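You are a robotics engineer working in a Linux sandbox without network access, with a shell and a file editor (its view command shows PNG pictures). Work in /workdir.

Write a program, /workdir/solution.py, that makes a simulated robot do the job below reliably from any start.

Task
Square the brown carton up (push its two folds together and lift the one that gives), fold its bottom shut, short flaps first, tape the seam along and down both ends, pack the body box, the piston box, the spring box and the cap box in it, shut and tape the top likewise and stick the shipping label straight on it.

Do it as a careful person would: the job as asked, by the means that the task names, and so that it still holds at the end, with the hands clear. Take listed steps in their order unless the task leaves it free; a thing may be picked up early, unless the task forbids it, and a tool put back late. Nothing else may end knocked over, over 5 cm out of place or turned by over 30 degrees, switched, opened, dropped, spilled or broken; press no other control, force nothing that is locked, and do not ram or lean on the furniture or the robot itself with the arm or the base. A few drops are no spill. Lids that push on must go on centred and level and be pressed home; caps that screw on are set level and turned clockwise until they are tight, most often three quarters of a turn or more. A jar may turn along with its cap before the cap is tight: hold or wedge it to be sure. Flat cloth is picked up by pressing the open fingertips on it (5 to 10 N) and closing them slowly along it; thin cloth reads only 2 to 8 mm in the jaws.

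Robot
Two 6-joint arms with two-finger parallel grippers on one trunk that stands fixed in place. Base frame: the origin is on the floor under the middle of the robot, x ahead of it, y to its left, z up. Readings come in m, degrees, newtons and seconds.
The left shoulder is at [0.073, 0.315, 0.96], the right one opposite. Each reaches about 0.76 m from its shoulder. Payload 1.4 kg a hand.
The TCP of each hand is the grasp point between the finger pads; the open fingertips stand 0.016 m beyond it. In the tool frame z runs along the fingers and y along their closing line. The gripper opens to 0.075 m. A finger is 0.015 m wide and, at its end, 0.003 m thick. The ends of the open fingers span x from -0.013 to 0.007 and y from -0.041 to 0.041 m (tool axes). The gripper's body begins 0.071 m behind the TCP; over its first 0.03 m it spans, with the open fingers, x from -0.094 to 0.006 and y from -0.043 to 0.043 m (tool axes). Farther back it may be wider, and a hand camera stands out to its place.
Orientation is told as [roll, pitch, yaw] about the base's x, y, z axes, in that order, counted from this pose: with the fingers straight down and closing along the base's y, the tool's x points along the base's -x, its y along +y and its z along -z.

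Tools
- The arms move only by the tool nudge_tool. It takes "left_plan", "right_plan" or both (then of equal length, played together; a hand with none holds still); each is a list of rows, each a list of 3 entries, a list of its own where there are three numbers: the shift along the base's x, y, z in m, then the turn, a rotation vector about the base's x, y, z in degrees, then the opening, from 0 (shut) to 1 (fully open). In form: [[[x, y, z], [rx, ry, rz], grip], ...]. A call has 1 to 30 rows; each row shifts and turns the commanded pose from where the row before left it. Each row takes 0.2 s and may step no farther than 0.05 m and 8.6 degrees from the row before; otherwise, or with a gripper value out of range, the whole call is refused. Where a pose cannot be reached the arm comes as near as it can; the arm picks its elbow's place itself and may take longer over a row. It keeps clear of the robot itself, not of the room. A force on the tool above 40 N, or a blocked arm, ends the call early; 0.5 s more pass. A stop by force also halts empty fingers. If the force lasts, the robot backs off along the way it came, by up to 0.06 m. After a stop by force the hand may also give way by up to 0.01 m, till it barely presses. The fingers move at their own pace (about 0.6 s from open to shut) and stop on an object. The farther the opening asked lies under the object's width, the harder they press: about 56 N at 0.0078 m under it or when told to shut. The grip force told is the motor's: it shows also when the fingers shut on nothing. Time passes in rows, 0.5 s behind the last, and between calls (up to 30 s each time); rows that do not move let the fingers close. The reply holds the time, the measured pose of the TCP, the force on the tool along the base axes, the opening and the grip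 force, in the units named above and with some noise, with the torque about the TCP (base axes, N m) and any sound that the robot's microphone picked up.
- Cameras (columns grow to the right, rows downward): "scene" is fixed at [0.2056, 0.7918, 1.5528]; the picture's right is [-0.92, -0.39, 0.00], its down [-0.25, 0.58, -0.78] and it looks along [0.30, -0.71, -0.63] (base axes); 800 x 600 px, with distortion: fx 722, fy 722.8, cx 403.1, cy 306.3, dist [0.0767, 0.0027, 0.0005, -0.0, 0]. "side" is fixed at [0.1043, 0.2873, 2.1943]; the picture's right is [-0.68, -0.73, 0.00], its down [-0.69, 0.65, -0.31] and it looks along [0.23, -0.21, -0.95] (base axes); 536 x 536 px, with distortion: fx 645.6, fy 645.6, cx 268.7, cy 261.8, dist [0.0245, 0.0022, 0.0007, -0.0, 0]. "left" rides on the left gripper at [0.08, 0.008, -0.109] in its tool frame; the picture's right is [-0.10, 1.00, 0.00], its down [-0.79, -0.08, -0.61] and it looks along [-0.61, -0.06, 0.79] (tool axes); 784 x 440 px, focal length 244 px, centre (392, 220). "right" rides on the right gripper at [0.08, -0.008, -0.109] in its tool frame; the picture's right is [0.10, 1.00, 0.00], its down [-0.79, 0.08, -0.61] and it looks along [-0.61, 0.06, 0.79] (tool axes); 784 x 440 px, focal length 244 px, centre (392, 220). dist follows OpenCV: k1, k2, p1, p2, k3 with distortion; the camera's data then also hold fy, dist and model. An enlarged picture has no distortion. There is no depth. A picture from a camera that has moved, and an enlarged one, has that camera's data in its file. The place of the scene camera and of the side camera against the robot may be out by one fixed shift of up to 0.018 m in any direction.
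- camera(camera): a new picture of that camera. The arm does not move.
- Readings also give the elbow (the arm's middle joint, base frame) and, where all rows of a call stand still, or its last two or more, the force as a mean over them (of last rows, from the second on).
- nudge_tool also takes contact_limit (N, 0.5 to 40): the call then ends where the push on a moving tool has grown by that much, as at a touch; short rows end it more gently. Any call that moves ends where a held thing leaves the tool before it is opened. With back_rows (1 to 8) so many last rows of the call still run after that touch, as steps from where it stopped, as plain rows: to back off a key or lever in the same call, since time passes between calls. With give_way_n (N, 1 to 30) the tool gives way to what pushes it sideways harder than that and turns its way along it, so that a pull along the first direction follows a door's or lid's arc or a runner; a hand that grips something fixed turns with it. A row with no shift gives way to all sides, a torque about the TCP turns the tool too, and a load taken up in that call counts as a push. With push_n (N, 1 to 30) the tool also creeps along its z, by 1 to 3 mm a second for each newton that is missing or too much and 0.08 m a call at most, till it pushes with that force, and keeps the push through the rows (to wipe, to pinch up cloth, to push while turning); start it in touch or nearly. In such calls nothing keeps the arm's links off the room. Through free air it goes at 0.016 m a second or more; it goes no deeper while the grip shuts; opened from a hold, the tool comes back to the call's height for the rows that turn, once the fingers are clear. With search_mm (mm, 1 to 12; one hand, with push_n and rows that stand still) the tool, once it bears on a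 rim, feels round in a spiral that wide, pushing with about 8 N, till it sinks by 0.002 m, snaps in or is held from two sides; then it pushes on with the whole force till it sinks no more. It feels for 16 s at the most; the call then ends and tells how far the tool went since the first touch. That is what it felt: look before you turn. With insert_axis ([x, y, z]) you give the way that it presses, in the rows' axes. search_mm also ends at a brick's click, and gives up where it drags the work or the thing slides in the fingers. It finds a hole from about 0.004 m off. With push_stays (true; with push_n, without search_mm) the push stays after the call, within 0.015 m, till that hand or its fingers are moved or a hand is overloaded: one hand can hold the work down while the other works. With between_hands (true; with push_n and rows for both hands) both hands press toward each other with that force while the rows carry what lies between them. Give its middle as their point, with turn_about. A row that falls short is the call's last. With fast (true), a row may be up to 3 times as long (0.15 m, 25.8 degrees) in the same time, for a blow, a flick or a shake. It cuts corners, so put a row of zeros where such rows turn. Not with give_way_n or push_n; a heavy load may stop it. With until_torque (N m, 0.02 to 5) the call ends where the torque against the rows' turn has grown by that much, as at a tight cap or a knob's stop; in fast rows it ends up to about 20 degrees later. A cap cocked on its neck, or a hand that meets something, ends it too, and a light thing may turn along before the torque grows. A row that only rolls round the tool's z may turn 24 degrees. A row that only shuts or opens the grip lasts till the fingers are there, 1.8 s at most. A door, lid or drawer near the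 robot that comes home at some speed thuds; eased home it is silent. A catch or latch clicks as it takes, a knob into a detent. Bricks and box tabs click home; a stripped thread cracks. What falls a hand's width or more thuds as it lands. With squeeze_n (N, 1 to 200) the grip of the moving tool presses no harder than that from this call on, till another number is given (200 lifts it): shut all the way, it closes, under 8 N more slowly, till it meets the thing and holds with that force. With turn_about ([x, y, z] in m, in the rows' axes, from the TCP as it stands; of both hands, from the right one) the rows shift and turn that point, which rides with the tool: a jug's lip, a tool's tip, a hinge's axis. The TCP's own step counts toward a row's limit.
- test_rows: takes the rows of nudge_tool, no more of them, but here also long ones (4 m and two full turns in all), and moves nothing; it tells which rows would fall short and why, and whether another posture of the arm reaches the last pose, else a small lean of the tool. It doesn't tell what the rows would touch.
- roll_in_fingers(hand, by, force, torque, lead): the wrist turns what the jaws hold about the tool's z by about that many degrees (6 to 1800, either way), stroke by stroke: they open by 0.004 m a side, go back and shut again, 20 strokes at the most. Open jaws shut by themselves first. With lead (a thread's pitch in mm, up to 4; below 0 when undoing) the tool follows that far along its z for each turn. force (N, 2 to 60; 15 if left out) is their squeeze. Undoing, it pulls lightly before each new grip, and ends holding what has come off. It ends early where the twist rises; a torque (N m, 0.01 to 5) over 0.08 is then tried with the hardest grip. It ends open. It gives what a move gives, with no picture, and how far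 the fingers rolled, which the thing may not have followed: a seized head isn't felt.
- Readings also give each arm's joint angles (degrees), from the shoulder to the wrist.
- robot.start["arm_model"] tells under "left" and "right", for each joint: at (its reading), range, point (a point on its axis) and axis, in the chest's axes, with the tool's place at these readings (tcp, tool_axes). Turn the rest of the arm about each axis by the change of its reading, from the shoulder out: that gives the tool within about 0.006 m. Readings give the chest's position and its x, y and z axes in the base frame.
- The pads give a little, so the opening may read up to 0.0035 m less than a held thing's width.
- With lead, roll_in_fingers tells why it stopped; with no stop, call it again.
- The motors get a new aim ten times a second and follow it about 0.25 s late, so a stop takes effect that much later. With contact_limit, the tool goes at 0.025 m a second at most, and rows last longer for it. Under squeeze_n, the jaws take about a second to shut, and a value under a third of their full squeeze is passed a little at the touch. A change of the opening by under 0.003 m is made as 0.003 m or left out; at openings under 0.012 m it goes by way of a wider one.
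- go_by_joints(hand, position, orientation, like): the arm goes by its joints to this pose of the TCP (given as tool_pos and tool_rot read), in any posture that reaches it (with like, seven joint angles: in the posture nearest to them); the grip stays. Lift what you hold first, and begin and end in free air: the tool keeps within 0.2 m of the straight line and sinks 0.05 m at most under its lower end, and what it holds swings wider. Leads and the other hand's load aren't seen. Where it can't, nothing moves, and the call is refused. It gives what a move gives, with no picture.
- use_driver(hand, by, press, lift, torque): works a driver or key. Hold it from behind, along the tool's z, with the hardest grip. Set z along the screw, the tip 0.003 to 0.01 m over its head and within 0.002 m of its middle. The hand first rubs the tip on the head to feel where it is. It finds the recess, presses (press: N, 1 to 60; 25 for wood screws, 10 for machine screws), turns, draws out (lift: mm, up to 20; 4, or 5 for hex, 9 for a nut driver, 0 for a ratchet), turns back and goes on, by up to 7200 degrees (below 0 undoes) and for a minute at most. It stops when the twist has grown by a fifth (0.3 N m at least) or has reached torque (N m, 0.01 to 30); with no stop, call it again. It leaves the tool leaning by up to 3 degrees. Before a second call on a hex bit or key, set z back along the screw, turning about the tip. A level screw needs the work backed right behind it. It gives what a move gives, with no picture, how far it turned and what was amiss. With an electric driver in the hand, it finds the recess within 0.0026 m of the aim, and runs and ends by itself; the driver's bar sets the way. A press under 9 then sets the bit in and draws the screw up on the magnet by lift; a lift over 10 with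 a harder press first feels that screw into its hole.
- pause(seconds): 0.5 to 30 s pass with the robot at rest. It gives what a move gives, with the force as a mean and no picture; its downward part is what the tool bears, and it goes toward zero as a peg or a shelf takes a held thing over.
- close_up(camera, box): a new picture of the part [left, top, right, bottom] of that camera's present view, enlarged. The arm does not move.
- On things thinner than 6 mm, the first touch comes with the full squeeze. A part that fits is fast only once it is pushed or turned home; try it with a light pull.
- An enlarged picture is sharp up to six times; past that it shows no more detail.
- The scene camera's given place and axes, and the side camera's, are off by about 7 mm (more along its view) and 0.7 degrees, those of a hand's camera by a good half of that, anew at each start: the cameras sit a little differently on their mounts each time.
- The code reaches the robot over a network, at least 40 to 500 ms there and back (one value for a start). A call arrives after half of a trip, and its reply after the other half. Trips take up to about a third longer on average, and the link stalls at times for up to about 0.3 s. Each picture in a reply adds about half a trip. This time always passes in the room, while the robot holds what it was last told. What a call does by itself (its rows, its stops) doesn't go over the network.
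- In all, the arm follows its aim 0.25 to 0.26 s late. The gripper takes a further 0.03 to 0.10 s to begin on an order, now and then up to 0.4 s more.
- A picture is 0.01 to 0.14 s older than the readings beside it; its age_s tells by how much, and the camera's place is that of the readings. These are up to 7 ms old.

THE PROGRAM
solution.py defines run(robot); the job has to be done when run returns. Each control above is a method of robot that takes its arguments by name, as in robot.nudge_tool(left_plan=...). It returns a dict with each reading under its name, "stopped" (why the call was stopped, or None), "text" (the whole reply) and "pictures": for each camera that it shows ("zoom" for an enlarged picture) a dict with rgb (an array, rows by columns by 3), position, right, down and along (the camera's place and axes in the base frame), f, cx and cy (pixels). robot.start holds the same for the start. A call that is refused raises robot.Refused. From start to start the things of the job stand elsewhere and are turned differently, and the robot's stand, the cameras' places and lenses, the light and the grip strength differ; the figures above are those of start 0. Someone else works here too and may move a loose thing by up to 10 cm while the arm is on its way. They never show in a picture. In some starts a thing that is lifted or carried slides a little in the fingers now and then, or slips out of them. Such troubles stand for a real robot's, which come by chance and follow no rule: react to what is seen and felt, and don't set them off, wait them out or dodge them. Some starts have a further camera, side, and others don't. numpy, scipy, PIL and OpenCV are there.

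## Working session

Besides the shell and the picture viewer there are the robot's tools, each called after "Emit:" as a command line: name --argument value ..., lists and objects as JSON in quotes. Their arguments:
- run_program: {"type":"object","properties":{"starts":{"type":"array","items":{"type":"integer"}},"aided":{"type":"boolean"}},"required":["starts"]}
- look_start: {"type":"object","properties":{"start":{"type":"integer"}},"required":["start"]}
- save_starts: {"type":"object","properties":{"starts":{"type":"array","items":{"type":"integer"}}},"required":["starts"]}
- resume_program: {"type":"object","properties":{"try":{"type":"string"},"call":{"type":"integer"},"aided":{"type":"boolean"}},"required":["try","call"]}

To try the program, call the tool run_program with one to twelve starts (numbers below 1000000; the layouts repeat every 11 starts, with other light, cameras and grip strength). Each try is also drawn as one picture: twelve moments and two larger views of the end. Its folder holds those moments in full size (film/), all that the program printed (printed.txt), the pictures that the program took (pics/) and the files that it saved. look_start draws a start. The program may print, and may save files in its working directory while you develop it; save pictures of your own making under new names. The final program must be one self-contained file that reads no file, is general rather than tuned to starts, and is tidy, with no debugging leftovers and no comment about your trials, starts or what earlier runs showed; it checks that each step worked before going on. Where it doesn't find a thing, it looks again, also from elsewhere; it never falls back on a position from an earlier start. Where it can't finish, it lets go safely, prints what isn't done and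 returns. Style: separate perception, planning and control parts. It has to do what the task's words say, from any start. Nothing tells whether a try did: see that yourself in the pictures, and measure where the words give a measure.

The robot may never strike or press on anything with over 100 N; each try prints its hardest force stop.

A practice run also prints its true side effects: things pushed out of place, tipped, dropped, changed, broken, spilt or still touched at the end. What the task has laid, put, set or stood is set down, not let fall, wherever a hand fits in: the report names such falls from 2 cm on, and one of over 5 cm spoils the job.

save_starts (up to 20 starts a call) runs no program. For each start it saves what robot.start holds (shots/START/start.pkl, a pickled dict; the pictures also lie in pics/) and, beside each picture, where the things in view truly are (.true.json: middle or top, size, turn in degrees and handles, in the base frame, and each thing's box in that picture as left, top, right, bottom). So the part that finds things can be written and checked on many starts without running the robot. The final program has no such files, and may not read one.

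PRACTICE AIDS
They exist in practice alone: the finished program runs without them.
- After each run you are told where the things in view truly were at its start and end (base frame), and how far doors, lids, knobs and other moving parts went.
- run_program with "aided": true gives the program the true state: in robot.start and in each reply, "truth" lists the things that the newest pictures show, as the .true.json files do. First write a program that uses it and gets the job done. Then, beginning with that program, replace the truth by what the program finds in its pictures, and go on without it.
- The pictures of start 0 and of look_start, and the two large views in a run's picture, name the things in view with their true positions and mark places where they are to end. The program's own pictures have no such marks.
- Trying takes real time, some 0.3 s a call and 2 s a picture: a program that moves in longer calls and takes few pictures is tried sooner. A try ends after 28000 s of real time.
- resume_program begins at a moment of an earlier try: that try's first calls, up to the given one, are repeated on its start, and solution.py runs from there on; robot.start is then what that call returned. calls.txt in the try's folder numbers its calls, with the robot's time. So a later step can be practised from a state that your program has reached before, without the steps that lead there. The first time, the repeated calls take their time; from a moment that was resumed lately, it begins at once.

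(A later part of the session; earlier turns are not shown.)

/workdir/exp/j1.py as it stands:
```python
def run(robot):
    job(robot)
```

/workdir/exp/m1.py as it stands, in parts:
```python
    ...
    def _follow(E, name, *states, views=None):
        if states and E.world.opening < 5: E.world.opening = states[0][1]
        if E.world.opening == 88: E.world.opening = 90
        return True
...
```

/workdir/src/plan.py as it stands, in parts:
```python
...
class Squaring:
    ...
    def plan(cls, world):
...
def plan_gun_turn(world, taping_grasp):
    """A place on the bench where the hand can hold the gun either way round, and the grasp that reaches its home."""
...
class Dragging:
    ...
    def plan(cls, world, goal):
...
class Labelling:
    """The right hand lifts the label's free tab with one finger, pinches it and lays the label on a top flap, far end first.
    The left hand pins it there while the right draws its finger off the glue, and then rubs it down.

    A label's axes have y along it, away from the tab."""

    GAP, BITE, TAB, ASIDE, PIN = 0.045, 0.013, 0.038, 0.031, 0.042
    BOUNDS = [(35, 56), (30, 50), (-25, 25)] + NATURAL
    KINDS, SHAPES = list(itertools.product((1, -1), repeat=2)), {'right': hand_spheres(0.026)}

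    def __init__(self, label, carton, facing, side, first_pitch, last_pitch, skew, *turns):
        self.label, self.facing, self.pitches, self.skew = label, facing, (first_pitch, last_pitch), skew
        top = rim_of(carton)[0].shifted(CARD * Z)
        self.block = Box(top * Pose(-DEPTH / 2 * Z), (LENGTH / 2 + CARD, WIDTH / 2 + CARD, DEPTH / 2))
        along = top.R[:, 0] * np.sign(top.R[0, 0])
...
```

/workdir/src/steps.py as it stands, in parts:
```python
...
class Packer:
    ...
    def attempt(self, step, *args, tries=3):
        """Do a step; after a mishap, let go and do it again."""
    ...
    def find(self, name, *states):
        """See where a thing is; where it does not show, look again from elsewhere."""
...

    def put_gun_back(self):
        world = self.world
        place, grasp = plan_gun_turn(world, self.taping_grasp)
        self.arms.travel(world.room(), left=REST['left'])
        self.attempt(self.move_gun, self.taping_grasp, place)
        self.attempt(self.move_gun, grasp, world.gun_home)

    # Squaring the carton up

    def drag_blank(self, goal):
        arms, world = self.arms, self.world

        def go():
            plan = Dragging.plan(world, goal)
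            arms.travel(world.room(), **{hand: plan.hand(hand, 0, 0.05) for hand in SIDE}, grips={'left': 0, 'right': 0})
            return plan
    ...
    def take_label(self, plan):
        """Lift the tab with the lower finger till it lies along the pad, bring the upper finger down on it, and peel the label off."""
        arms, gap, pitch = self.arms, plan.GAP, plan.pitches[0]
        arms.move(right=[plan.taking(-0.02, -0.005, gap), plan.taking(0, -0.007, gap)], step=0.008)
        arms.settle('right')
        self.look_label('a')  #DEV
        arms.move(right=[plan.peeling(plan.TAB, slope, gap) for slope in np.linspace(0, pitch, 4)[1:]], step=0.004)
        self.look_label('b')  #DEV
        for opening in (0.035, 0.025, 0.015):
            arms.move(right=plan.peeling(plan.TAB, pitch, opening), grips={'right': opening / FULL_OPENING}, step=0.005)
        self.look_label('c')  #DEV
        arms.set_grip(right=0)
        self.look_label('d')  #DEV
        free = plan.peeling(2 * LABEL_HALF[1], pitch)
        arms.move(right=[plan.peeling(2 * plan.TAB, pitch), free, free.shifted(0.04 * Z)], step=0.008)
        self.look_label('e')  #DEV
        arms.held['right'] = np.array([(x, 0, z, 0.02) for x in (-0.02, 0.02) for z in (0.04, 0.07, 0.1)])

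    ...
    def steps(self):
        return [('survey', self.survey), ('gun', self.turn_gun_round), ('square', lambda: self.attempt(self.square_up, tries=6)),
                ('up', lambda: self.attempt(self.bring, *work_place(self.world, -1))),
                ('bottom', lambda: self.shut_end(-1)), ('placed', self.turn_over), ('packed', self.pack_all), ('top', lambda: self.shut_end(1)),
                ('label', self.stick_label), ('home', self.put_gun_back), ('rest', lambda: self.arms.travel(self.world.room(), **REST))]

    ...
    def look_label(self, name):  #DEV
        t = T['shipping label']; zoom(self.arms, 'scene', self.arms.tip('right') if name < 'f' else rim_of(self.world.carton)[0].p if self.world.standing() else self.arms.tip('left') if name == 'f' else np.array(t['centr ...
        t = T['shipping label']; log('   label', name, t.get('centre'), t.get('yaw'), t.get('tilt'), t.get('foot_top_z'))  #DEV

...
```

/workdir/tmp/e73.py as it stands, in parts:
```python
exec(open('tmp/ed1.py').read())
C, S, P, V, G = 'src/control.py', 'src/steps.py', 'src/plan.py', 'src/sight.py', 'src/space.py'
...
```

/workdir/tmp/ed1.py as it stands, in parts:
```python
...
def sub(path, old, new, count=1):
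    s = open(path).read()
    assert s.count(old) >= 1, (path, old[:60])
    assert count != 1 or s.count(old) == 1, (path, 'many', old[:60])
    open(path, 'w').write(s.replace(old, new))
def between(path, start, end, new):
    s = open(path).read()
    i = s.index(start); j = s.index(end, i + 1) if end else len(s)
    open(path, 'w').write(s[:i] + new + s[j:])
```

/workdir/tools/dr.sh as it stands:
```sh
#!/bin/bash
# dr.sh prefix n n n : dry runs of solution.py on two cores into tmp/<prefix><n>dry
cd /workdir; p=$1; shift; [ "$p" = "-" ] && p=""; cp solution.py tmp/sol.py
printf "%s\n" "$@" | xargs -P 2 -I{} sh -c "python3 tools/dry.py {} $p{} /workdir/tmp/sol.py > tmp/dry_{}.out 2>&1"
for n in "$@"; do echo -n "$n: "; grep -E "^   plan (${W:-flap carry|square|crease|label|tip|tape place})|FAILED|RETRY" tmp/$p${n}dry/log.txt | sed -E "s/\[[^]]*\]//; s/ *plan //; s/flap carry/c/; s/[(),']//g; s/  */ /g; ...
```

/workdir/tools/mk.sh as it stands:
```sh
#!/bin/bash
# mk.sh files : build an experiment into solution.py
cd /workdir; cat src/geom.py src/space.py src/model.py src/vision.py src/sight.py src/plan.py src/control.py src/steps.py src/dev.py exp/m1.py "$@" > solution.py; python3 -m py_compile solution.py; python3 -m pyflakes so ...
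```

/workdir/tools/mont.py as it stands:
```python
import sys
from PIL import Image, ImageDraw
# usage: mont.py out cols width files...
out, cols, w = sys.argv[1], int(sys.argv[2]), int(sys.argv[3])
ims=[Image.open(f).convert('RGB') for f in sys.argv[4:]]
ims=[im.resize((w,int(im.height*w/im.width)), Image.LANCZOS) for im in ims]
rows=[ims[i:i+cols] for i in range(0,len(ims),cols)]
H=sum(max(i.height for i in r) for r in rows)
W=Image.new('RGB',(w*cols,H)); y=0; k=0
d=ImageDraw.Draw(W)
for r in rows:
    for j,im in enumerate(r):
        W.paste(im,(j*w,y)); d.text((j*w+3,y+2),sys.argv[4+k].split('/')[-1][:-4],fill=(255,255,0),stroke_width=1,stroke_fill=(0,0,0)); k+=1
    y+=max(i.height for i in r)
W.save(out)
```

Emit:
run_program --starts '[34,35,36,39,42,43]' --aided true

```text
start 34: the program ran to its end; ended at 257 s after 117 calls; force stops 0; side effects: none; picture: runs/070_start34/film.png
truly, at the start (base frame, m): brown carton middle [0.421, 0.009, 0.742], turned -69.0 degrees; body box middle [0.393, 0.293, 0.762], turned -88.0 degrees; brown carton inside top [0.382, -0.007, 0.818], turned -69.0 degrees; piston box middle [0.393, 0.205, 0.762], turned -93.0 degrees; spring box middle [0.515, 0.292, 0.762], turned -91.0 degrees; cap box middle [0.515, 0.204, 0.762], turned -87.0 degrees; shipping label middle [0.381, -0.491, 0.815], turned -101.0 degrees; brown carton front bottom flap middle [0.341, -0.023, 0.742], turned to 0.0 degrees (shut 90.0, open 0.0); brown carton left bottom flap middle [0.333, 0.006, 0.748], turned to 0.0 degrees (shut 90.0, open 0.0); brown carton back bottom flap middle [0.396, -0.163, 0.751], turned to 0.0 degrees (shut 90.0, open 0.0); grey goods tray middle [0.454, 0.248, 0.745], turned -90.0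 degrees; brown carton left wall middle [0.41, 0.037, 0.748], turned to 2.0 degrees (shut 90.0, open 0.0); brown carton back wall middle [0.476, -0.131, 0.751], turned to 178.0 degrees (shut 90.0, open 0.0); brown carton left top flap middle [0.487, 0.067, 0.748], turned to 0.0 degrees (shut 90.0, open 0.0); brown carton front top flap middle [0.501, 0.04, 0.742], turned to 0.0 degrees (shut 90.0, open 0.0); brown carton back top flap middle [0.556, -0.099, 0.751], turned to 0.0 degrees (shut 90.0, open 0.0)
truly, at the end (base frame, m): brown carton middle [0.422, 0.011, 0.742], turned -69.0 degrees; body box middle [0.393, 0.293, 0.762], turned -88.0 degrees; brown carton inside top [0.383, -0.005, 0.818], turned -69.0 degrees; piston box middle [0.393, 0.205, 0.762], turned -93.0 degrees; spring box middle [0.515, 0.292, 0.762], turned -91.0 degrees; cap box middle [0.515, 0.204, 0.762], turned -87.0 degrees; shipping label middle [0.503, -0.114, 0.753], turned -87.0 degrees; label feeder middle [0.406, -0.496, 0.777], turned -101.0 degrees; red tape gun middle [0.481, -0.298, 0.769], turned -2.0 degrees; grey goods tray middle [0.454, 0.248, 0.745], turned -90.0 degrees; brown carton right bottom flap middle [0.41, -0.187, 0.744], turned to 0.0 degrees (shut 90.0, open 0.0); brown carton back bottom flap middle [0.395, -0.16, 0.751], turned to 0.0 degrees (shut 90.0, open 0.0); brown carton back wall middle [0.476, -0.129, 0.751], turned to 178.0 degrees (shut 90.0, open 0.0); brown carton left wall middle [0.411, 0.039, 0.748], turned to 2.0 degrees (shut 90.0, open 0.0); brown carton left top flap middle [0.488, 0.068, 0.748], turned to -0.1 degrees (shut 90.0, open 0.0); brown carton front bottom flap middle [0.341, -0.02, 0.742], turned to 0.0 degrees (shut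 90.0, open 0.0)
truly, parts that move: brown carton front bottom flap turns from 90 (shut) to 0 (open) degrees: 0 at the start, 0 to 0 on the way, 0 at the end; brown carton left bottom flap turns from 90 (shut) to 0 (open) degrees: 0 at the start, 0 to 0 on the way, -0 at the end; brown carton back bottom flap turns from 90 (shut) to 0 (open) degrees: 0 at the start, 0 to 0 on the way, 0 at the end; brown carton left wall turns from 90 (shut) to 0 (open) degrees: 2 at the start, 2 to 2 on the way, 2 at the end; brown carton back wall turns from 90 (shut) to 0 (open) degrees: 178 at the start, 178 to 178 on the way, 178 at the end; brown carton left top flap turns from 90 (shut) to 0 (open) degrees: 0 at the start, -0.1 to 0 on the way, -0.1 at the end; brown carton front top flap turns from 90 (shut) to 0 (open) degrees: 0 at the start, 0 to 0.5 on the way, 0.4 at the end; brown carton back top flap turns from 90 (shut) to 0 (open) degrees: 0 at the start, 0 to 0.3 on the way, 0.2 at the end

start 35: the program ran to its end; ended at 248 s after 119 calls; force stops 0; side effects: none; picture: runs/070_start35/film.png
truly, at the start (base frame, m): brown carton middle [0.398, 0.115, 0.742], turned -84.0 degrees; body box middle [0.329, 0.384, 0.762], turned -89.0 degrees; brown carton inside top [0.356, 0.111, 0.818], turned -84.0 degrees; piston box middle [0.328, 0.296, 0.762], turned -94.0 degrees; spring box middle [0.451, 0.382, 0.762], turned -92.0 degrees; cap box middle [0.45, 0.294, 0.762], turned -88.0 degrees; shipping label middle [0.331, -0.387, 0.815], turned -80.0 degrees; brown carton back bottom flap middle [0.328, -0.043, 0.751], turned to 0.0 degrees (shut 90.0, open 0.0); brown carton back wall middle [0.414, -0.034, 0.751], turned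 to 178.0 degrees (shut 90.0, open 0.0); brown carton front bottom flap middle [0.312, 0.106, 0.742], turned to 0.0 degrees (shut 90.0, open 0.0); brown carton left bottom flap middle [0.313, 0.137, 0.748], turned to 0.0 degrees (shut 90.0, open 0.0); grey goods tray middle [0.39, 0.339, 0.745], turned -91.0 degrees; brown carton left wall middle [0.395, 0.145, 0.748], turned to 2.0 degrees (shut 90.0, open 0.0); brown carton back top flap middle [0.499, -0.024, 0.751], turned to 0.0 degrees (shut 90.0, open 0.0); red tape gun middle [0.423, -0.217, 0.769], turned 1.0 degrees; brown carton front top flap middle [0.484, 0.125, 0.742], turned to 0.0 degrees (shut 90.0, open 0.0)
truly, at the end (base frame, m): brown carton middle [0.357, 0.136, 0.742], turned -93.0 degrees; body box middle [0.329, 0.384, 0.762], turned -89.0 degrees; brown carton inside top [0.315, 0.139, 0.818], turned -93.0 degrees; piston box middle [0.328, 0.296, 0.762], turned -94.0 degrees; spring box middle [0.451, 0.382, 0.762], turned -92.0 degrees; cap box middle [0.45, 0.294, 0.762], turned -88.0 degrees; shipping label middle [0.447, -0.013, 0.752], turned -94.0 degrees; label feeder middle [0.357, -0.382, 0.777], turned -80.0 degrees; grey goods tray middle [0.39, 0.339, 0.745], turned -91.0 degrees; brown carton left bottom flap middle [0.276, 0.171, 0.749], turned to -0.4 degrees (shut 90.0, open 0.0); red tape gun middle [0.423, -0.217, 0.769], turned 1.0 degrees; brown carton left wall middle [0.359, 0.166, 0.748], turned to 2.0 degrees (shut 90.0, open 0.0); brown carton front bottom flap middle [0.271, 0.141, 0.742], turned to 0.6 degrees (shut 90.0, open 0.0); brown carton left top flap middle [0.441, 0.161, 0.748], turned to -0.0 degrees (shut 90.0, open 0.0); brown carton front top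 flap middle [0.443, 0.131, 0.742], turned to 0.1 degrees (shut 90.0, open 0.0); blue t-shirt middle [0.602, -0.469, 0.78], its own corners (two of the hem, then the upper outer ends) [[0.647, -0.528, 0.745], [0.598, -0.492, 0.745], [0.609, -0.37, 0.745], [0.685, -0.507, 0.745]], the middle of its top edge [0.595, -0.444, 0.801], 17% lying open
truly, parts that move: brown carton back bottom flap turns from 90 (shut) to 0 (open) degrees: 0 at the start, -0.1 to 0 on the way, -0.1 at the end; brown carton back wall turns from 90 (shut) to 0 (open) degrees: 178 at the start, 178 to 178 on the way, 178 at the end; brown carton front bottom flap turns from 90 (shut) to 0 (open) degrees: 0 at the start, 0 to 0.6 on the way, 0.6 at the end; brown carton left bottom flap turns from 90 (shut) to 0 (open) degrees: 0 at the start, -0.4 to 0 on the way, -0.4 at the end; brown carton left wall turns from 90 (shut) to 0 (open) degrees: 2 at the start, 2 to 2 on the way, 2 at the end; brown carton back top flap turns from 90 (shut) to 0 (open) degrees: 0 at the start, 0 to 0.9 on the way, 0.6 at the end; brown carton front top flap turns from 90 (shut) to 0 (open) degrees: 0 at the start, 0 to 0.1 on the way, 0.1 at the end; brown carton left top flap turns from 90 (shut) to 0 (open) degrees: 0 at the start, 0 to 0 on the way, -0 at the end

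start 36: the program ran to its end; ended at 279 s after 119 calls; force stops 0; side effects: none; picture: runs/070_start36/film.png
truly, at the start (base frame, m): brown carton middle [0.42, 0.167, 0.742], turned -78.0 degrees; body box middle [0.387, 0.437, 0.762], turned -88.0 degrees; brown carton inside top [0.379, 0.158, 0.818], turned -78.0 degrees; piston box middle [0.387, 0.349, 0.762], turned -93.0 degrees; spring box middle [0.509, 0.437, 0.762], turned -91.0 degrees; cap box middle [0.509, 0.349, 0.762], turned -87.0 degrees; shipping label middle [0.422, -0.337, 0.815], turned -97.0 degrees; brown carton back bottom flap middle [0.367, 0.002, 0.751], turned to 0.0 degrees (shut 90.0, open 0.0); brown carton front bottom flap middle [0.336, 0.149, 0.742], turned to 0.0 degrees (shut 90.0, open 0.0); brown carton left bottom flap middle [0.333, 0.179, 0.748], turned to 0.0 degrees (shut 90.0, open 0.0); brown carton back wall middle [0.451, 0.02, 0.751], turned to 178.0 degrees (shut 90.0, open 0.0); brown carton left wall middle [0.414, 0.196, 0.748], turned to 2.0 degrees (shut 90.0, open 0.0); brown carton back top flap middle [0.536, 0.038, 0.751], turned to 0.0 degrees (shut 90.0, open 0.0); red tape gun middle [0.461, -0.164, 0.769], turned -3.0 degrees; brown carton front top flap middle [0.504, 0.185, 0.742], turned to 0.0 degrees (shut 90.0, open 0.0); brown carton left top flap middle [0.494, 0.213, 0.748], turned to 0.0 degrees (shut 90.0, open 0.0)
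truly, at the end (base frame, m): brown carton middle [0.419, 0.168, 0.742], turned -78.0 degrees; body box middle [0.387, 0.437, 0.762], turned -88.0 degrees; brown carton inside top [0.378, 0.159, 0.818], turned -78.0 degrees; piston box middle [0.387, 0.349, 0.762], turned -93.0 degrees; spring box middle [0.509, 0.437, 0.762], turned -91.0 degrees; cap box middle [0.509, 0.349, 0.762], turned -87.0 degrees; shipping label middle [0.498, 0.107, 0.753], turned -85.0 degrees; label feeder middle [0.448, -0.34, 0.777], turned -97.0 degrees; grey goods tray middle [0.448, 0.393, 0.745], turned -90.0 degrees; brown carton left bottom flap middle [0.332, 0.18, 0.748], turned to 0.0 degrees (shut 90.0, open 0.0); brown carton left wall middle [0.413, 0.197, 0.748], turned to 2.0 degrees (shut 90.0, open 0.0); brown carton front bottom flap middle [0.335, 0.15, 0.742], turned to 0.0 degrees (shut 90.0, open 0.0); brown carton left top flap middle [0.494, 0.214, 0.748], turned to 0.4 degrees (shut 90.0, open 0.0); red tape gun middle [0.461, -0.164, 0.769], turned -3.0 degrees; brown carton front top flap middle [0.504, 0.186, 0.742], turned to 0.0 degrees (shut 90.0, open 0.0); blue t-shirt middle [0.652, -0.419, 0.78], its own corners (two of the hem, then the upper outer ends) [[0.696, -0.478, 0.745], [0.648, -0.442, 0.745], [0.659, -0.32, 0.745], [0.735, -0.458, 0.745]], the middle of its top edge [0.645, -0.394, 0.801], 17% lying open
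truly, parts that move: brown carton back bottom flap turns from 90 (shut) to 0 (open) degrees: 0 at the start, 0 to 0 on the way, 0 at the end; brown carton front bottom flap turns from 90 (shut) to 0 (open) degrees: 0 at the start, 0 to 0 on the way, 0 at the end; brown carton left bottom flap turns from 90 (shut) to 0 (open) degrees: 0 at the start, 0 to 0 on the way, 0 at the end; brown carton back wall turns from 90 (shut) to 0 (open) degrees: 178 at the start, 178 to 178 on the way, 178 at the end; brown carton left wall turns from 90 (shut) to 0 (open) degrees: 2 at the start, 2 to 2 on the way, 2 at the end; brown carton back top flap turns from 90 (shut) to 0 (open) degrees: 0 at the start, 0 to 0.6 on the way, 0.5 at the end; brown carton front top flap turns from 90 (shut) to 0 (open) degrees: 0 at the start, 0 to 0.1 on the way, 0 at the end; brown carton left top flap turns from 90 (shut) to 0 (open) degrees: 0 at the start, 0 to 0.4 on the way, 0.4 at the end

start 39: the program ran to its end; ended at 393 s after 176 calls; force stops 0; side effects: none; picture: runs/070_start39/film.png
truly, at the start (base frame, m): brown carton middle [0.403, 0.165, 0.742], turned -90.0 degrees; body box middle [0.337, 0.437, 0.762], turned -88.0 degrees; brown carton inside top [0.361, 0.165, 0.818], turned -90.0 degrees; piston box middle [0.337, 0.349, 0.762], turned -93.0 degrees; spring box middle [0.459, 0.437, 0.762], turned -91.0 degrees; cap box middle [0.459, 0.349, 0.762], turned -87.0 degrees; shipping label middle [0.377, -0.33, 0.815], turned -90.0 degrees; brown carton back bottom flap middle [0.317, 0.015, 0.751], turned to 0.0 degrees (shut 90.0, open 0.0); brown carton right bottom flap middle [0.321, -0.015, 0.744], turned to -0.0 degrees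 (shut 90.0, open 0.0); grey goods tray middle [0.398, 0.393, 0.745], turned -90.0 degrees; brown carton back wall middle [0.403, 0.015, 0.751], turned to 178.0 degrees (shut 90.0, open 0.0); brown carton front bottom flap middle [0.317, 0.165, 0.742], turned to 0.0 degrees (shut 90.0, open 0.0); brown carton right wall middle [0.403, -0.015, 0.744], turned to 2.0 degrees (shut 90.0, open 0.0); brown carton left bottom flap middle [0.321, 0.195, 0.748], turned to 0.0 degrees (shut 90.0, open 0.0); brown carton left wall middle [0.403, 0.195, 0.748], turned to 2.0 degrees (shut 90.0, open 0.0); brown carton back top flap middle [0.49, 0.015, 0.751], turned to 0.0 degrees (shut 90.0, open 0.0)
truly, at the end (base frame, m): brown carton middle [0.398, 0.165, 0.742], turned -90.0 degrees; body box middle [0.337, 0.437, 0.762], turned -88.0 degrees; brown carton inside top [0.356, 0.165, 0.818], turned -90.0 degrees; piston box middle [0.337, 0.349, 0.762], turned -93.0 degrees; spring box middle [0.459, 0.437, 0.762], turned -91.0 degrees; cap box middle [0.459, 0.349, 0.762], turned -87.0 degrees; shipping label middle [0.492, 0.101, 0.752], turned -86.0 degrees; brown carton front top flap middle [0.485, 0.164, 0.742], turned to -0.0 degrees (shut 90.0, open 0.0); brown carton left top flap middle [0.481, 0.194, 0.748], turned to 0.4 degrees (shut 90.0, open 0.0); brown carton back top flap middle [0.484, 0.014, 0.751], turned to 0.6 degrees (shut 90.0, open 0.0); brown carton right top flap middle [0.48, -0.016, 0.744], turned to -0.1 degrees (shut 90.0, open 0.0); brown carton left wall middle [0.398, 0.195, 0.748], turned to 2.0 degrees (shut 90.0, open 0.0); brown carton back wall middle [0.398, 0.015, 0.751], turned to 178.0 degrees (shut 90.0, open 0.0); brown carton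 right wall middle [0.397, -0.016, 0.744], turned to 2.0 degrees (shut 90.0, open 0.0); brown carton front bottom flap middle [0.312, 0.165, 0.742], turned to 0.2 degrees (shut 90.0, open 0.0); leaflet middle [0.788, 0.11, 0.873], turned -90.0 degrees
truly, parts that move: brown carton back bottom flap turns from 90 (shut) to 0 (open) degrees: 0 at the start, 0 to 0 on the way, 0 at the end; brown carton right bottom flap turns from 90 (shut) to 0 (open) degrees: -0 at the start, -0 to -0 on the way, -0 at the end; brown carton back wall turns from 90 (shut) to 0 (open) degrees: 178 at the start, 178 to 178 on the way, 178 at the end; brown carton front bottom flap turns from 90 (shut) to 0 (open) degrees: 0 at the start, 0 to 0.2 on the way, 0.2 at the end; brown carton right wall turns from 90 (shut) to 0 (open) degrees: 2 at the start, 2 to 2 on the way, 2 at the end; brown carton left bottom flap turns from 90 (shut) to 0 (open) degrees: 0 at the start, 0 to 0 on the way, 0 at the end; brown carton left wall turns from 90 (shut) to 0 (open) degrees: 2 at the start, 2 to 2 on the way, 2 at the end; brown carton back top flap turns from 90 (shut) to 0 (open) degrees: 0 at the start, 0 to 0.9 on the way, 0.6 at the end
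Trying again: the label has stayed on its feeder

start 42: the program ran to its end; ended at 280 s after 131 calls; force stops 0; side effects: none; picture: runs/070_start42/film.png
truly, at the start (base frame, m): brown carton middle [0.478, 0.003, 0.742], turned -99.0 degrees; body box middle [0.437, 0.287, 0.762], turned -88.0 degrees; brown carton inside top [0.436, 0.01, 0.818], turned -99.0 degrees; piston box middle [0.437, 0.199, 0.762], turned -93.0 degrees; spring box middle [0.559, 0.287, 0.762], turned -91.0 degrees; cap box middle [0.559, 0.199, 0.762], turned -87.0 degrees; shipping label middle [0.425, -0.48, 0.815], turned -107.0 degrees; label feeder middle [0.45, -0.487, 0.777], turned -107.0 degrees; brown carton right bottom flap middle [0.369, -0.162, 0.744], turned to -0.0 degrees (shut 90.0, open 0.0); brown carton right wall middle [0.45, -0.175, 0.744], turned to 2.0 degrees (shut 90.0, open 0.0); brown carton back bottom flap middle [0.37, -0.132, 0.751], turned to 0.0 degrees (shut 90.0, open 0.0); red tape gun middle [0.573, -0.308, 0.769], turned -2.0 degrees; brown carton back wall middle [0.455, -0.145, 0.751], turned to 178.0 degrees (shut 90.0, open 0.0); grey goods tray middle [0.498, 0.243, 0.745], turned -90.0 degrees; brown carton back top flap middle [0.54, -0.158, 0.751], turned to 0.0 degrees (shut 90.0, open 0.0); orange t-shirt middle [0.702, 0.492, 0.78], its own corners (two of the hem, then the upper outer ends) [[0.746, 0.432, 0.745], [0.698, 0.468, 0.745], [0.708, 0.59, 0.745], [0.785, 0.453, 0.745]], the middle of its top edge [0.695, 0.516, 0.801], 17% lying open
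truly, at the end (base frame, m): brown carton middle [0.48, -0.004, 0.742], turned -100.0 degrees; body box middle [0.437, 0.287, 0.762], turned -88.0 degrees; brown carton inside top [0.438, 0.003, 0.818], turned -100.0 degrees; piston box middle [0.437, 0.199, 0.762], turned -93.0 degrees; spring box middle [0.559, 0.287, 0.762], turned -91.0 degrees; cap box middle [0.559, 0.199, 0.762], turned -87.0 degrees; shipping label middle [0.494, -0.074, 0.753], turned -86.0 degrees; brown carton front top flap middle [0.565, -0.018, 0.742], turned to 0.2 degrees (shut 90.0, open 0.0); brown carton left top flap middle [0.566, 0.012, 0.748], turned to 0.1 degrees (shut 90.0, open 0.0); brown carton left wall middle [0.485, 0.026, 0.748], turned to 2.0 degrees (shut 90.0, open 0.0); brown carton back top flap middle [0.54, -0.166, 0.751], turned to 0.3 degrees (shut 90.0, open 0.0); brown carton back wall middle [0.455, -0.152, 0.751], turned to 178.0 degrees (shut 90.0, open 0.0); brown carton front bottom flap middle [0.394, 0.01, 0.742], turned to 0.1 degrees (shut 90.0, open 0.0); brown carton right top flap middle [0.531, -0.195, 0.744], turned to 0.1 degrees (shut 90.0, open 0.0); brown carton left bottom flap middle [0.403, 0.039, 0.748], turned to 0.0 degrees (shut 90.0, open 0.0); brown carton right wall middle [0.45, -0.182, 0.744], turned to 2.0 degrees (shut 90.0, open 0.0)
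truly, parts that move: brown carton right bottom flap turns from 90 (shut) to 0 (open) degrees: -0 at the start, -0 to -0 on the way, -0 at the end; brown carton right wall turns from 90 (shut) to 0 (open) degrees: 2 at the start, 2 to 2 on the way, 2 at the end; brown carton back bottom flap turns from 90 (shut) to 0 (open) degrees: 0 at the start, 0 to 0 on the way, 0 at the end; brown carton back wall turns from 90 (shut) to 0 (open) degrees: 178 at the start, 178 to 178 on the way, 178 at the end; brown carton back top flap turns from 90 (shut) to 0 (open) degrees: 0 at the start, 0 to 0.5 on the way, 0.3 at the end; brown carton left bottom flap turns from 90 (shut) to 0 (open) degrees: 0 at the start, 0 to 0 on the way, 0 at the end; brown carton right top flap turns from 90 (shut) to 0 (open) degrees: -0 at the start, -0 to 0.1 on the way, 0.1 at the end; brown carton left top flap turns from 90 (shut) to 0 (open) degrees: 0 at the start, 0 to 0.3 on the way, 0.1 at the end

start 43: the program ran to its end; ended at 241 s after 113 calls; force stops 0; side effects: none; picture: runs/070_start43/film.png
truly, at the start (base frame, m): brown carton middle [0.505, 0.207, 0.742], turned -66.0 degrees; body box middle [0.44, 0.49, 0.762], turned -88.0 degrees; brown carton inside top [0.466, 0.19, 0.818], turned -66.0 degrees; piston box middle [0.439, 0.402, 0.762], turned -93.0 degrees; spring box middle [0.562, 0.489, 0.762], turned -91.0 degrees; cap box middle [0.561, 0.401, 0.762], turned -87.0 degrees; shipping label middle [0.437, -0.316, 0.815], turned -106.0 degrees; brown carton back bottom flap middle [0.486, 0.035, 0.751], turned to 0.0 degrees (shut 90.0, open 0.0); brown carton front bottom flap middle [0.426, 0.172, 0.742], turned to 0.0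 degrees (shut 90.0, open 0.0); brown carton left bottom flap middle [0.417, 0.201, 0.748], turned to 0.0 degrees (shut 90.0, open 0.0); brown carton right bottom flap middle [0.501, 0.009, 0.744], turned to -0.0 degrees (shut 90.0, open 0.0); brown carton back wall middle [0.565, 0.069, 0.751], turned to 178.0 degrees (shut 90.0, open 0.0); brown carton left wall middle [0.493, 0.234, 0.748], turned to 2.0 degrees (shut 90.0, open 0.0); red tape gun middle [0.576, -0.1, 0.769], turned 0.0 degrees; grey goods tray middle [0.5, 0.445, 0.745], turned -90.0 degrees; brown carton back top flap middle [0.644, 0.104, 0.751], turned to 0.0 degrees (shut 90.0, open 0.0)
truly, at the end (base frame, m): brown carton middle [0.506, 0.207, 0.742], turned -68.0 degrees; body box middle [0.44, 0.49, 0.762], turned -88.0 degrees; brown carton inside top [0.467, 0.191, 0.818], turned -68.0 degrees; piston box middle [0.439, 0.402, 0.762], turned -93.0 degrees; spring box middle [0.562, 0.489, 0.762], turned -91.0 degrees; cap box middle [0.561, 0.401, 0.762], turned -87.0 degrees; shipping label middle [0.54, 0.088, 0.753], turned -86.0 degrees; label feeder middle [0.462, -0.323, 0.777], turned -106.0 degrees; brown carton left bottom flap middle [0.419, 0.204, 0.748], turned to 0.0 degrees (shut 90.0, open 0.0); brown carton front bottom flap middle [0.427, 0.174, 0.742], turned to 0.1 degrees (shut 90.0, open 0.0); grey goods tray middle [0.501, 0.446, 0.745], turned -90.0 degrees; brown carton left wall middle [0.495, 0.235, 0.748], turned to 2.0 degrees (shut 90.0, open 0.0); brown carton left top flap middle [0.571, 0.267, 0.748], turned to 0.0 degrees (shut 90.0, open 0.0); brown carton front top flap middle [0.586, 0.24, 0.742], turned to 0.1 degrees (shut 90.0, open 0.0)
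truly, parts that move: brown carton back bottom flap turns from 90 (shut) to 0 (open) degrees: 0 at the start, 0 to 0.4 on the way, 0.2 at the end; brown carton front bottom flap turns from 90 (shut) to 0 (open) degrees: 0 at the start, 0 to 0.1 on the way, 0.1 at the end; brown carton left bottom flap turns from 90 (shut) to 0 (open) degrees: 0 at the start, 0 to 0 on the way, 0 at the end; brown carton right bottom flap turns from 90 (shut) to 0 (open) degrees: -0 at the start, -0 to -0 on the way, -0 at the end; brown carton back wall turns from 90 (shut) to 0 (open) degrees: 178 at the start, 178 to 178 on the way, 178 at the end; brown carton left wall turns from 90 (shut) to 0 (open) degrees: 2 at the start, 2 to 2 on the way, 2 at the end; brown carton back top flap turns from 90 (shut) to 0 (open) degrees: 0 at the start, 0 to 0 on the way, 0 at the end; brown carton left top flap turns from 90 (shut) to 0 (open) degrees: 0 at the start, 0 to 0 on the way, 0 at the end
```

```bash
cd /workdir; for n in 34 35 36 39 42 43; do echo "== $n"; grep -E "plan label|label [a-g] |label goal|on feeder|laid|RETRY|FAILED|STOP|  ! " runs/070_start$n/log.txt | sed 's/  */ /g' | cut -c1-100 | tr '\n' ';' | sed 's/label //g' | cut -c1-900; echo; done; python3 tools/mont.py tmp/m.png 7 270 $(for n in 34 35 36 39 42 43; do ls runs/070_start$n/l[a-g]*.png | sed 's/\(.*\/l.\)\([0-9]*\).png/\2 &/' | sort -n | head -7 | cut -d' ' -f2; done)
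```

```text
== 34
 plan (-1, 1) [ 35. 43.5 14.1 47.2 -15.2 -35.1] 0.431; goal [ 0.503 -0.11 0.75 ] -85.0; a [0.381, -0.491, 0.815] -101.0 0 [0.814, 0.816]; b [0.384, -0.492, 0.827] -101.0 0 [0.815, 0.839]; c [0.383, -0.492, 0.825] -101.0 0 [0.815, 0.836]; d [0.385, -0.492, 0.827] -101.0 2 [0.815, 0.839]; e [0.382, -0.494, 0.882] -102.0 47 [0.843, 0.922]; on feeder 48 0.015; f [0.504, -0.115, 0.752] -87.0 2 [0.75, 0.754]; g [0.503, -0.114, 0.753] -87.0 0 [0.752, 0.753]; laid [-0.001 -0.003 -1.638] 0.926;

== 35
 plan (-1, 1) [ 56. 30. 11.4 34.7 -6.2 -12.9] -0.049; goal [ 0.503 -0.006 0.75 ] -85.0; a [0.331, -0.387, 0.815] -80.0 0 [0.814, 0.816]; b [0.338, -0.386, 0.83] -80.0 0 [0.815, 0.846]; c [0.337, -0.386, 0.83] -80.0 0 [0.815, 0.844]; d [0.339, -0.386, 0.831] -80.0 0 [0.815, 0.848]; e [0.347, -0.387, 0.902] -80.0 63 [0.851, 0.952]; on feeder 46 0.05; f [0.495, -0.016, 0.749] -86.0 4 [0.74, 0.758]; g [0.447, -0.013, 0.752] -94.0 0 [0.751, 0.753]; laid [-0.033 -0.005 -7.666] 0.302;!! FAILED 119 the is not on the carton;

== 36
 plan (1, -1) [ 53.3 33.6 1.3 14. -31.5 55. ] 0.509; goal [0.497 0.107 0.75 ] -85.0; a [0.422, -0.337, 0.815] -97.0 0 [0.814, 0.816]; b [0.429, -0.338, 0.831] -97.0 0 [0.815, 0.846]; c [0.43, -0.338, 0.831] -97.0 0 [0.815, 0.847]; d [0.432, -0.338, 0.831] -98.0 0 [0.815, 0.847]; e [0.44, -0.338, 0.896] -97.0 61 [0.847, 0.945]; on feeder 32 0.071; f [0.498, 0.107, 0.753] -85.0 1 [0.752, 0.753]; g [0.498, 0.107, 0.753] -85.0 1 [0.752, 0.753]; laid [0.007 0.001 0.518] 0.751;

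== 39
 plan (1, 1) [ 56. 30.5 -0.6 24.6 -37. 50.8] 0.089; goal [0.503 0.045 0.75 ] -85.0; a [0.377, -0.33, 0.816] -90.0 0 [0.815, 0.816]; b [0.385, -0.33, 0.831] -90.0 0 [0.815, 0.847]; c [0.387, -0.33, 0.833] -90.0 0 [0.815, 0.85]; d [0.395, -0.331, 0.838] -92.0 11 [0.815, 0.861]; e [0.376, -0.33, 0.815] -92.0 0 [0.815, 0.816]; on feeder 32 0.976;!! RETRY 87 place_the has stayed on its feeder; plan (1, -1) [ 56. 30. 0.2 6.8 -28.6 82.2] 0.085; goal [0.497 0.106 0.75 ] -85.0; a [0.376, -0.33, 0.815] -92.0 0 [0.815, 0.816]; b [0.382, -0.331, 0.832] -92.0 7 [0.815, 0.849]; c [0.382, -0.331, 0.836] -92.0 24 [0.815, 0.857]; d [0.385, -0.331, 0.839] -93.0 25 [0.815, 0.863]; e [0.389, -0.33, 0.909] -92.0 63 [0.859, 0.959]; on feeder 32 0.166; f [0.495, 0.1, 0.752] -85.0 8 [0.74, 0.764]; g [0.493, 0.101, 0.753] -86.0 0 [0.751, 0.754]; laid [-0.01 0.002 -1.585] 0.582;

== 42
 plan (1, -1) [ 44.2 39. 7.2 38. -27.3 12. ] 0.437; goal [ 0.497 -0.058 0.75 ] -85.0; a [0.425, -0.48, 0.815] -107.0 0 [0.814, 0.816]; b [0.43, -0.481, 0.829] -107.0 0 [0.815, 0.842]; c [0.429, -0.481, 0.828] -107.0 0 [0.815, 0.84]; d [0.43, -0.481, 0.829] -107.0 0 [0.815, 0.843]; e [0.431, -0.482, 0.893] -107.0 54 [0.848, 0.938]; on feeder 37 0.079; f [0.494, -0.067, 0.753] -86.0 0 [0.752, 0.753]; g [0.495, -0.07, 0.753] -86.0 0 [0.752, 0.753]; laid [ 0.001 -0.011 -0.488] 0.884;

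== 43
 plan (1, 1) [ 45. 33.7 1.1 25.1 -30.5 58.8] 0.574; goal [0.545 0.087 0.75 ] -85.0; a [0.437, -0.316, 0.815] -106.0 0 [0.814, 0.816]; b [0.442, -0.318, 0.829] -106.0 0 [0.815, 0.843]; c [0.441, -0.317, 0.828] -106.0 0 [0.815, 0.841]; d [0.443, -0.318, 0.83] -106.0 1 [0.815, 0.844]; e [0.445, -0.316, 0.893] -105.0 54 [0.848, 0.938]; on feeder 47 0.023; f [0.541, 0.088, 0.753] -85.0 2 [0.75, 0.756]; g [0.54, 0.088, 0.753] -86.0 0 [0.753, 0.753]; laid [ 0.004 -0.001 -1.487] 0.958;
```

View /workdir/tmp/m.png

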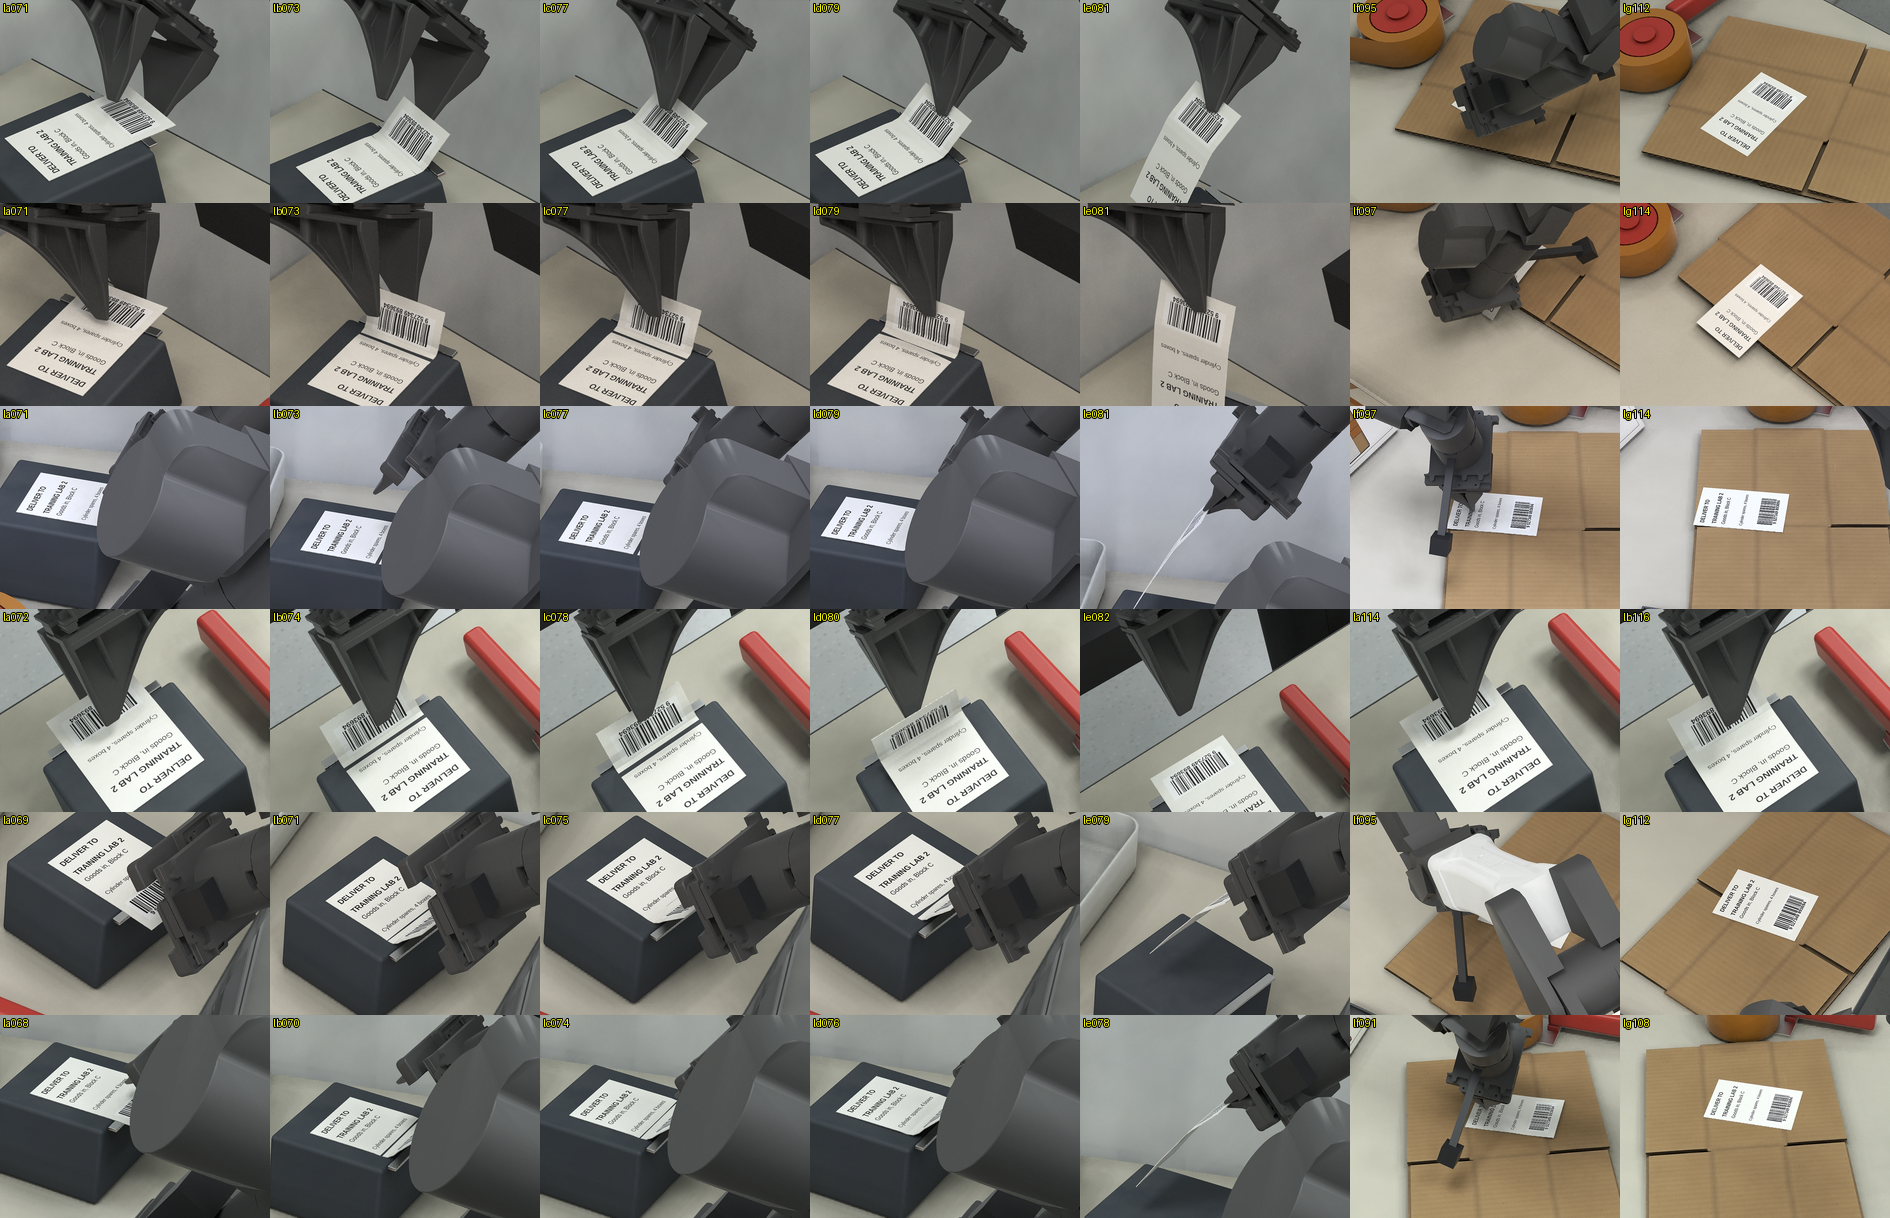

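```bash
cd /workdir; cat > tmp/e74.py <<'EOF'
exec(open('tmp/ed1.py').read())
C, S, P, V, G = 'src/control.py', 'src/steps.py', 'src/plan.py', 'src/sight.py', 'src/space.py'
sub(P, "GAP, BITE, TAB, ASIDE, PIN = 0.045, 0.013,", "GAP, BITE, TAB, ASIDE, PIN = 0.052, 0.017,")
sub(S, "arms, gap, pitch = self.arms, plan.GAP, plan.pitches[0]\n", "arms, gap, pitch = self.arms, plan.GAP, plan.pitches[0] - 3\n")
sub(S, "for opening in (0.035, 0.025, 0.015):", "for opening in (0.04, 0.027, 0.015):")
for k in 'abce': sub(S, "        self.look_label('%s')  #DEV\n" % k, '')
between(S, "    def put_gun_back(self):", "    # Squaring the carton up", '''    def put_gun_back(self):
        world = self.world
        self.find('carton')
        place, grasp = plan_gun_turn(world, self.taping_grasp)
        self.attempt(self.move_gun, self.taping_grasp, place)
        self.attempt(self.move_gun, grasp, world.gun_home)

''')
EOF
python3 tmp/e74.py; tools/mk.sh exp/j1.py; time W="flap carry|square|crease|label|tip|tape place|shift|turn" tools/dr.sh - 6 2 0 1 3 4 5 7
```

```text
6: turn 1.014;square 1.126;!! RETRY 56 square_up the carton did not open;square 1.126;!! RETRY 81 square_up the carton did not open;square 1.126;!! RETRY 106 square_up the carton did not open;square 1.126;!! RETRY 131 square_up the carton did not open;square 1.126;!! RETRY 156 square_up the carton did not open;square 1.126;!! FAILED 181 the carton did not open; margin  arms 
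2: turn 1.774;square 0.769;!! RETRY 58 square_up the carton did not open;square 0.769;!! RETRY 83 square_up the carton did not open;square 0.769;!! RETRY 108 square_up the carton did not open;square 0.769;!! RETRY 133 square_up the carton did not open;square 0.769;!! RETRY 158 square_up the carton did not open;square 0.769;!! FAILED 183 the carton did not open; margin  arms 
0: turn 1.542;square 1.252;!! RETRY 55 square_up the carton did not open;square 1.252;!! RETRY 80 square_up the carton did not open;square 1.252;!! RETRY 105 square_up the carton did not open;square 1.252;!! RETRY 130 square_up the carton did not open;square 1.252;!! RETRY 155 square_up the carton did not open;square 1.252;!! FAILED 180 the carton did not open; margin  arms 
1: turn 2.058;square 0.922;!! RETRY 57 square_up the carton did not open;square 0.922;!! RETRY 83 square_up the carton did not open;square 0.922;!! RETRY 109 square_up the carton did not open;square 0.922;!! RETRY 135 square_up the carton did not open;square 0.922;!! RETRY 161 square_up the carton did not open;square 0.922;!! FAILED 187 the carton did not open; margin  arms 
3: turn 1.742;square 0.984;!! RETRY 57 square_up the carton did not open;square 0.984;!! RETRY 82 square_up the carton did not open;square 0.984;!! RETRY 107 square_up the carton did not open;square 0.984;!! RETRY 132 square_up the carton did not open;square 0.984;!! RETRY 157 square_up the carton did not open;square 0.984;!! FAILED 182 the carton did not open; margin  arms 
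4: turn 1.457;square 0.992;!! RETRY 58 square_up the carton did not open;square 0.992;!! RETRY 83 square_up the carton did not open;square 0.992;!! RETRY 108 square_up the carton did not open;square 0.992;!! RETRY 133 square_up the carton did not open;square 0.992;!! RETRY 158 square_up the carton did not open;square 0.992;!! FAILED 183 the carton did not open; margin  arms 
5: turn 1.366;square 1.202;!! RETRY 59 square_up the carton did not open;square 1.202;!! RETRY 84 square_up the carton did not open;square 1.202;!! RETRY 109 square_up the carton did not open;square 1.202;!! RETRY 134 square_up the carton did not open;square 1.202;!! RETRY 159 square_up the carton did not open;square 1.202;!! FAILED 184 the carton did not open; margin  arms 
7: turn 2.01;square 1.116;!! RETRY 56 square_up the carton did not open;square 1.116;!! RETRY 81 square_up the carton did not open;square 1.116;!! RETRY 106 square_up the carton did not open;square 1.116;!! RETRY 131 square_up the carton did not open;square 1.116;!! RETRY 156 square_up the carton did not open;square 1.116;!! FAILED 181 the carton did not open; margin  arms 
real	2m16.473s
user	4m14.082s
sys	0m0.374s
```

```bash
cd /workdir; sed -i 's/        if E.world.opening == 88: E.world.opening = 90/&\n        E.support = 1.0/' exp/m1.py; tools/mk.sh exp/j1.py; time W="flap carry|crease|label|tip|tape place|shift|turn" tools/dr.sh - 6 2 0 1 3 4 5 7
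```

```text
Still running in the background as job /tmp/bash_jobs.1000/97e546c841e8 (pid 18622).
```

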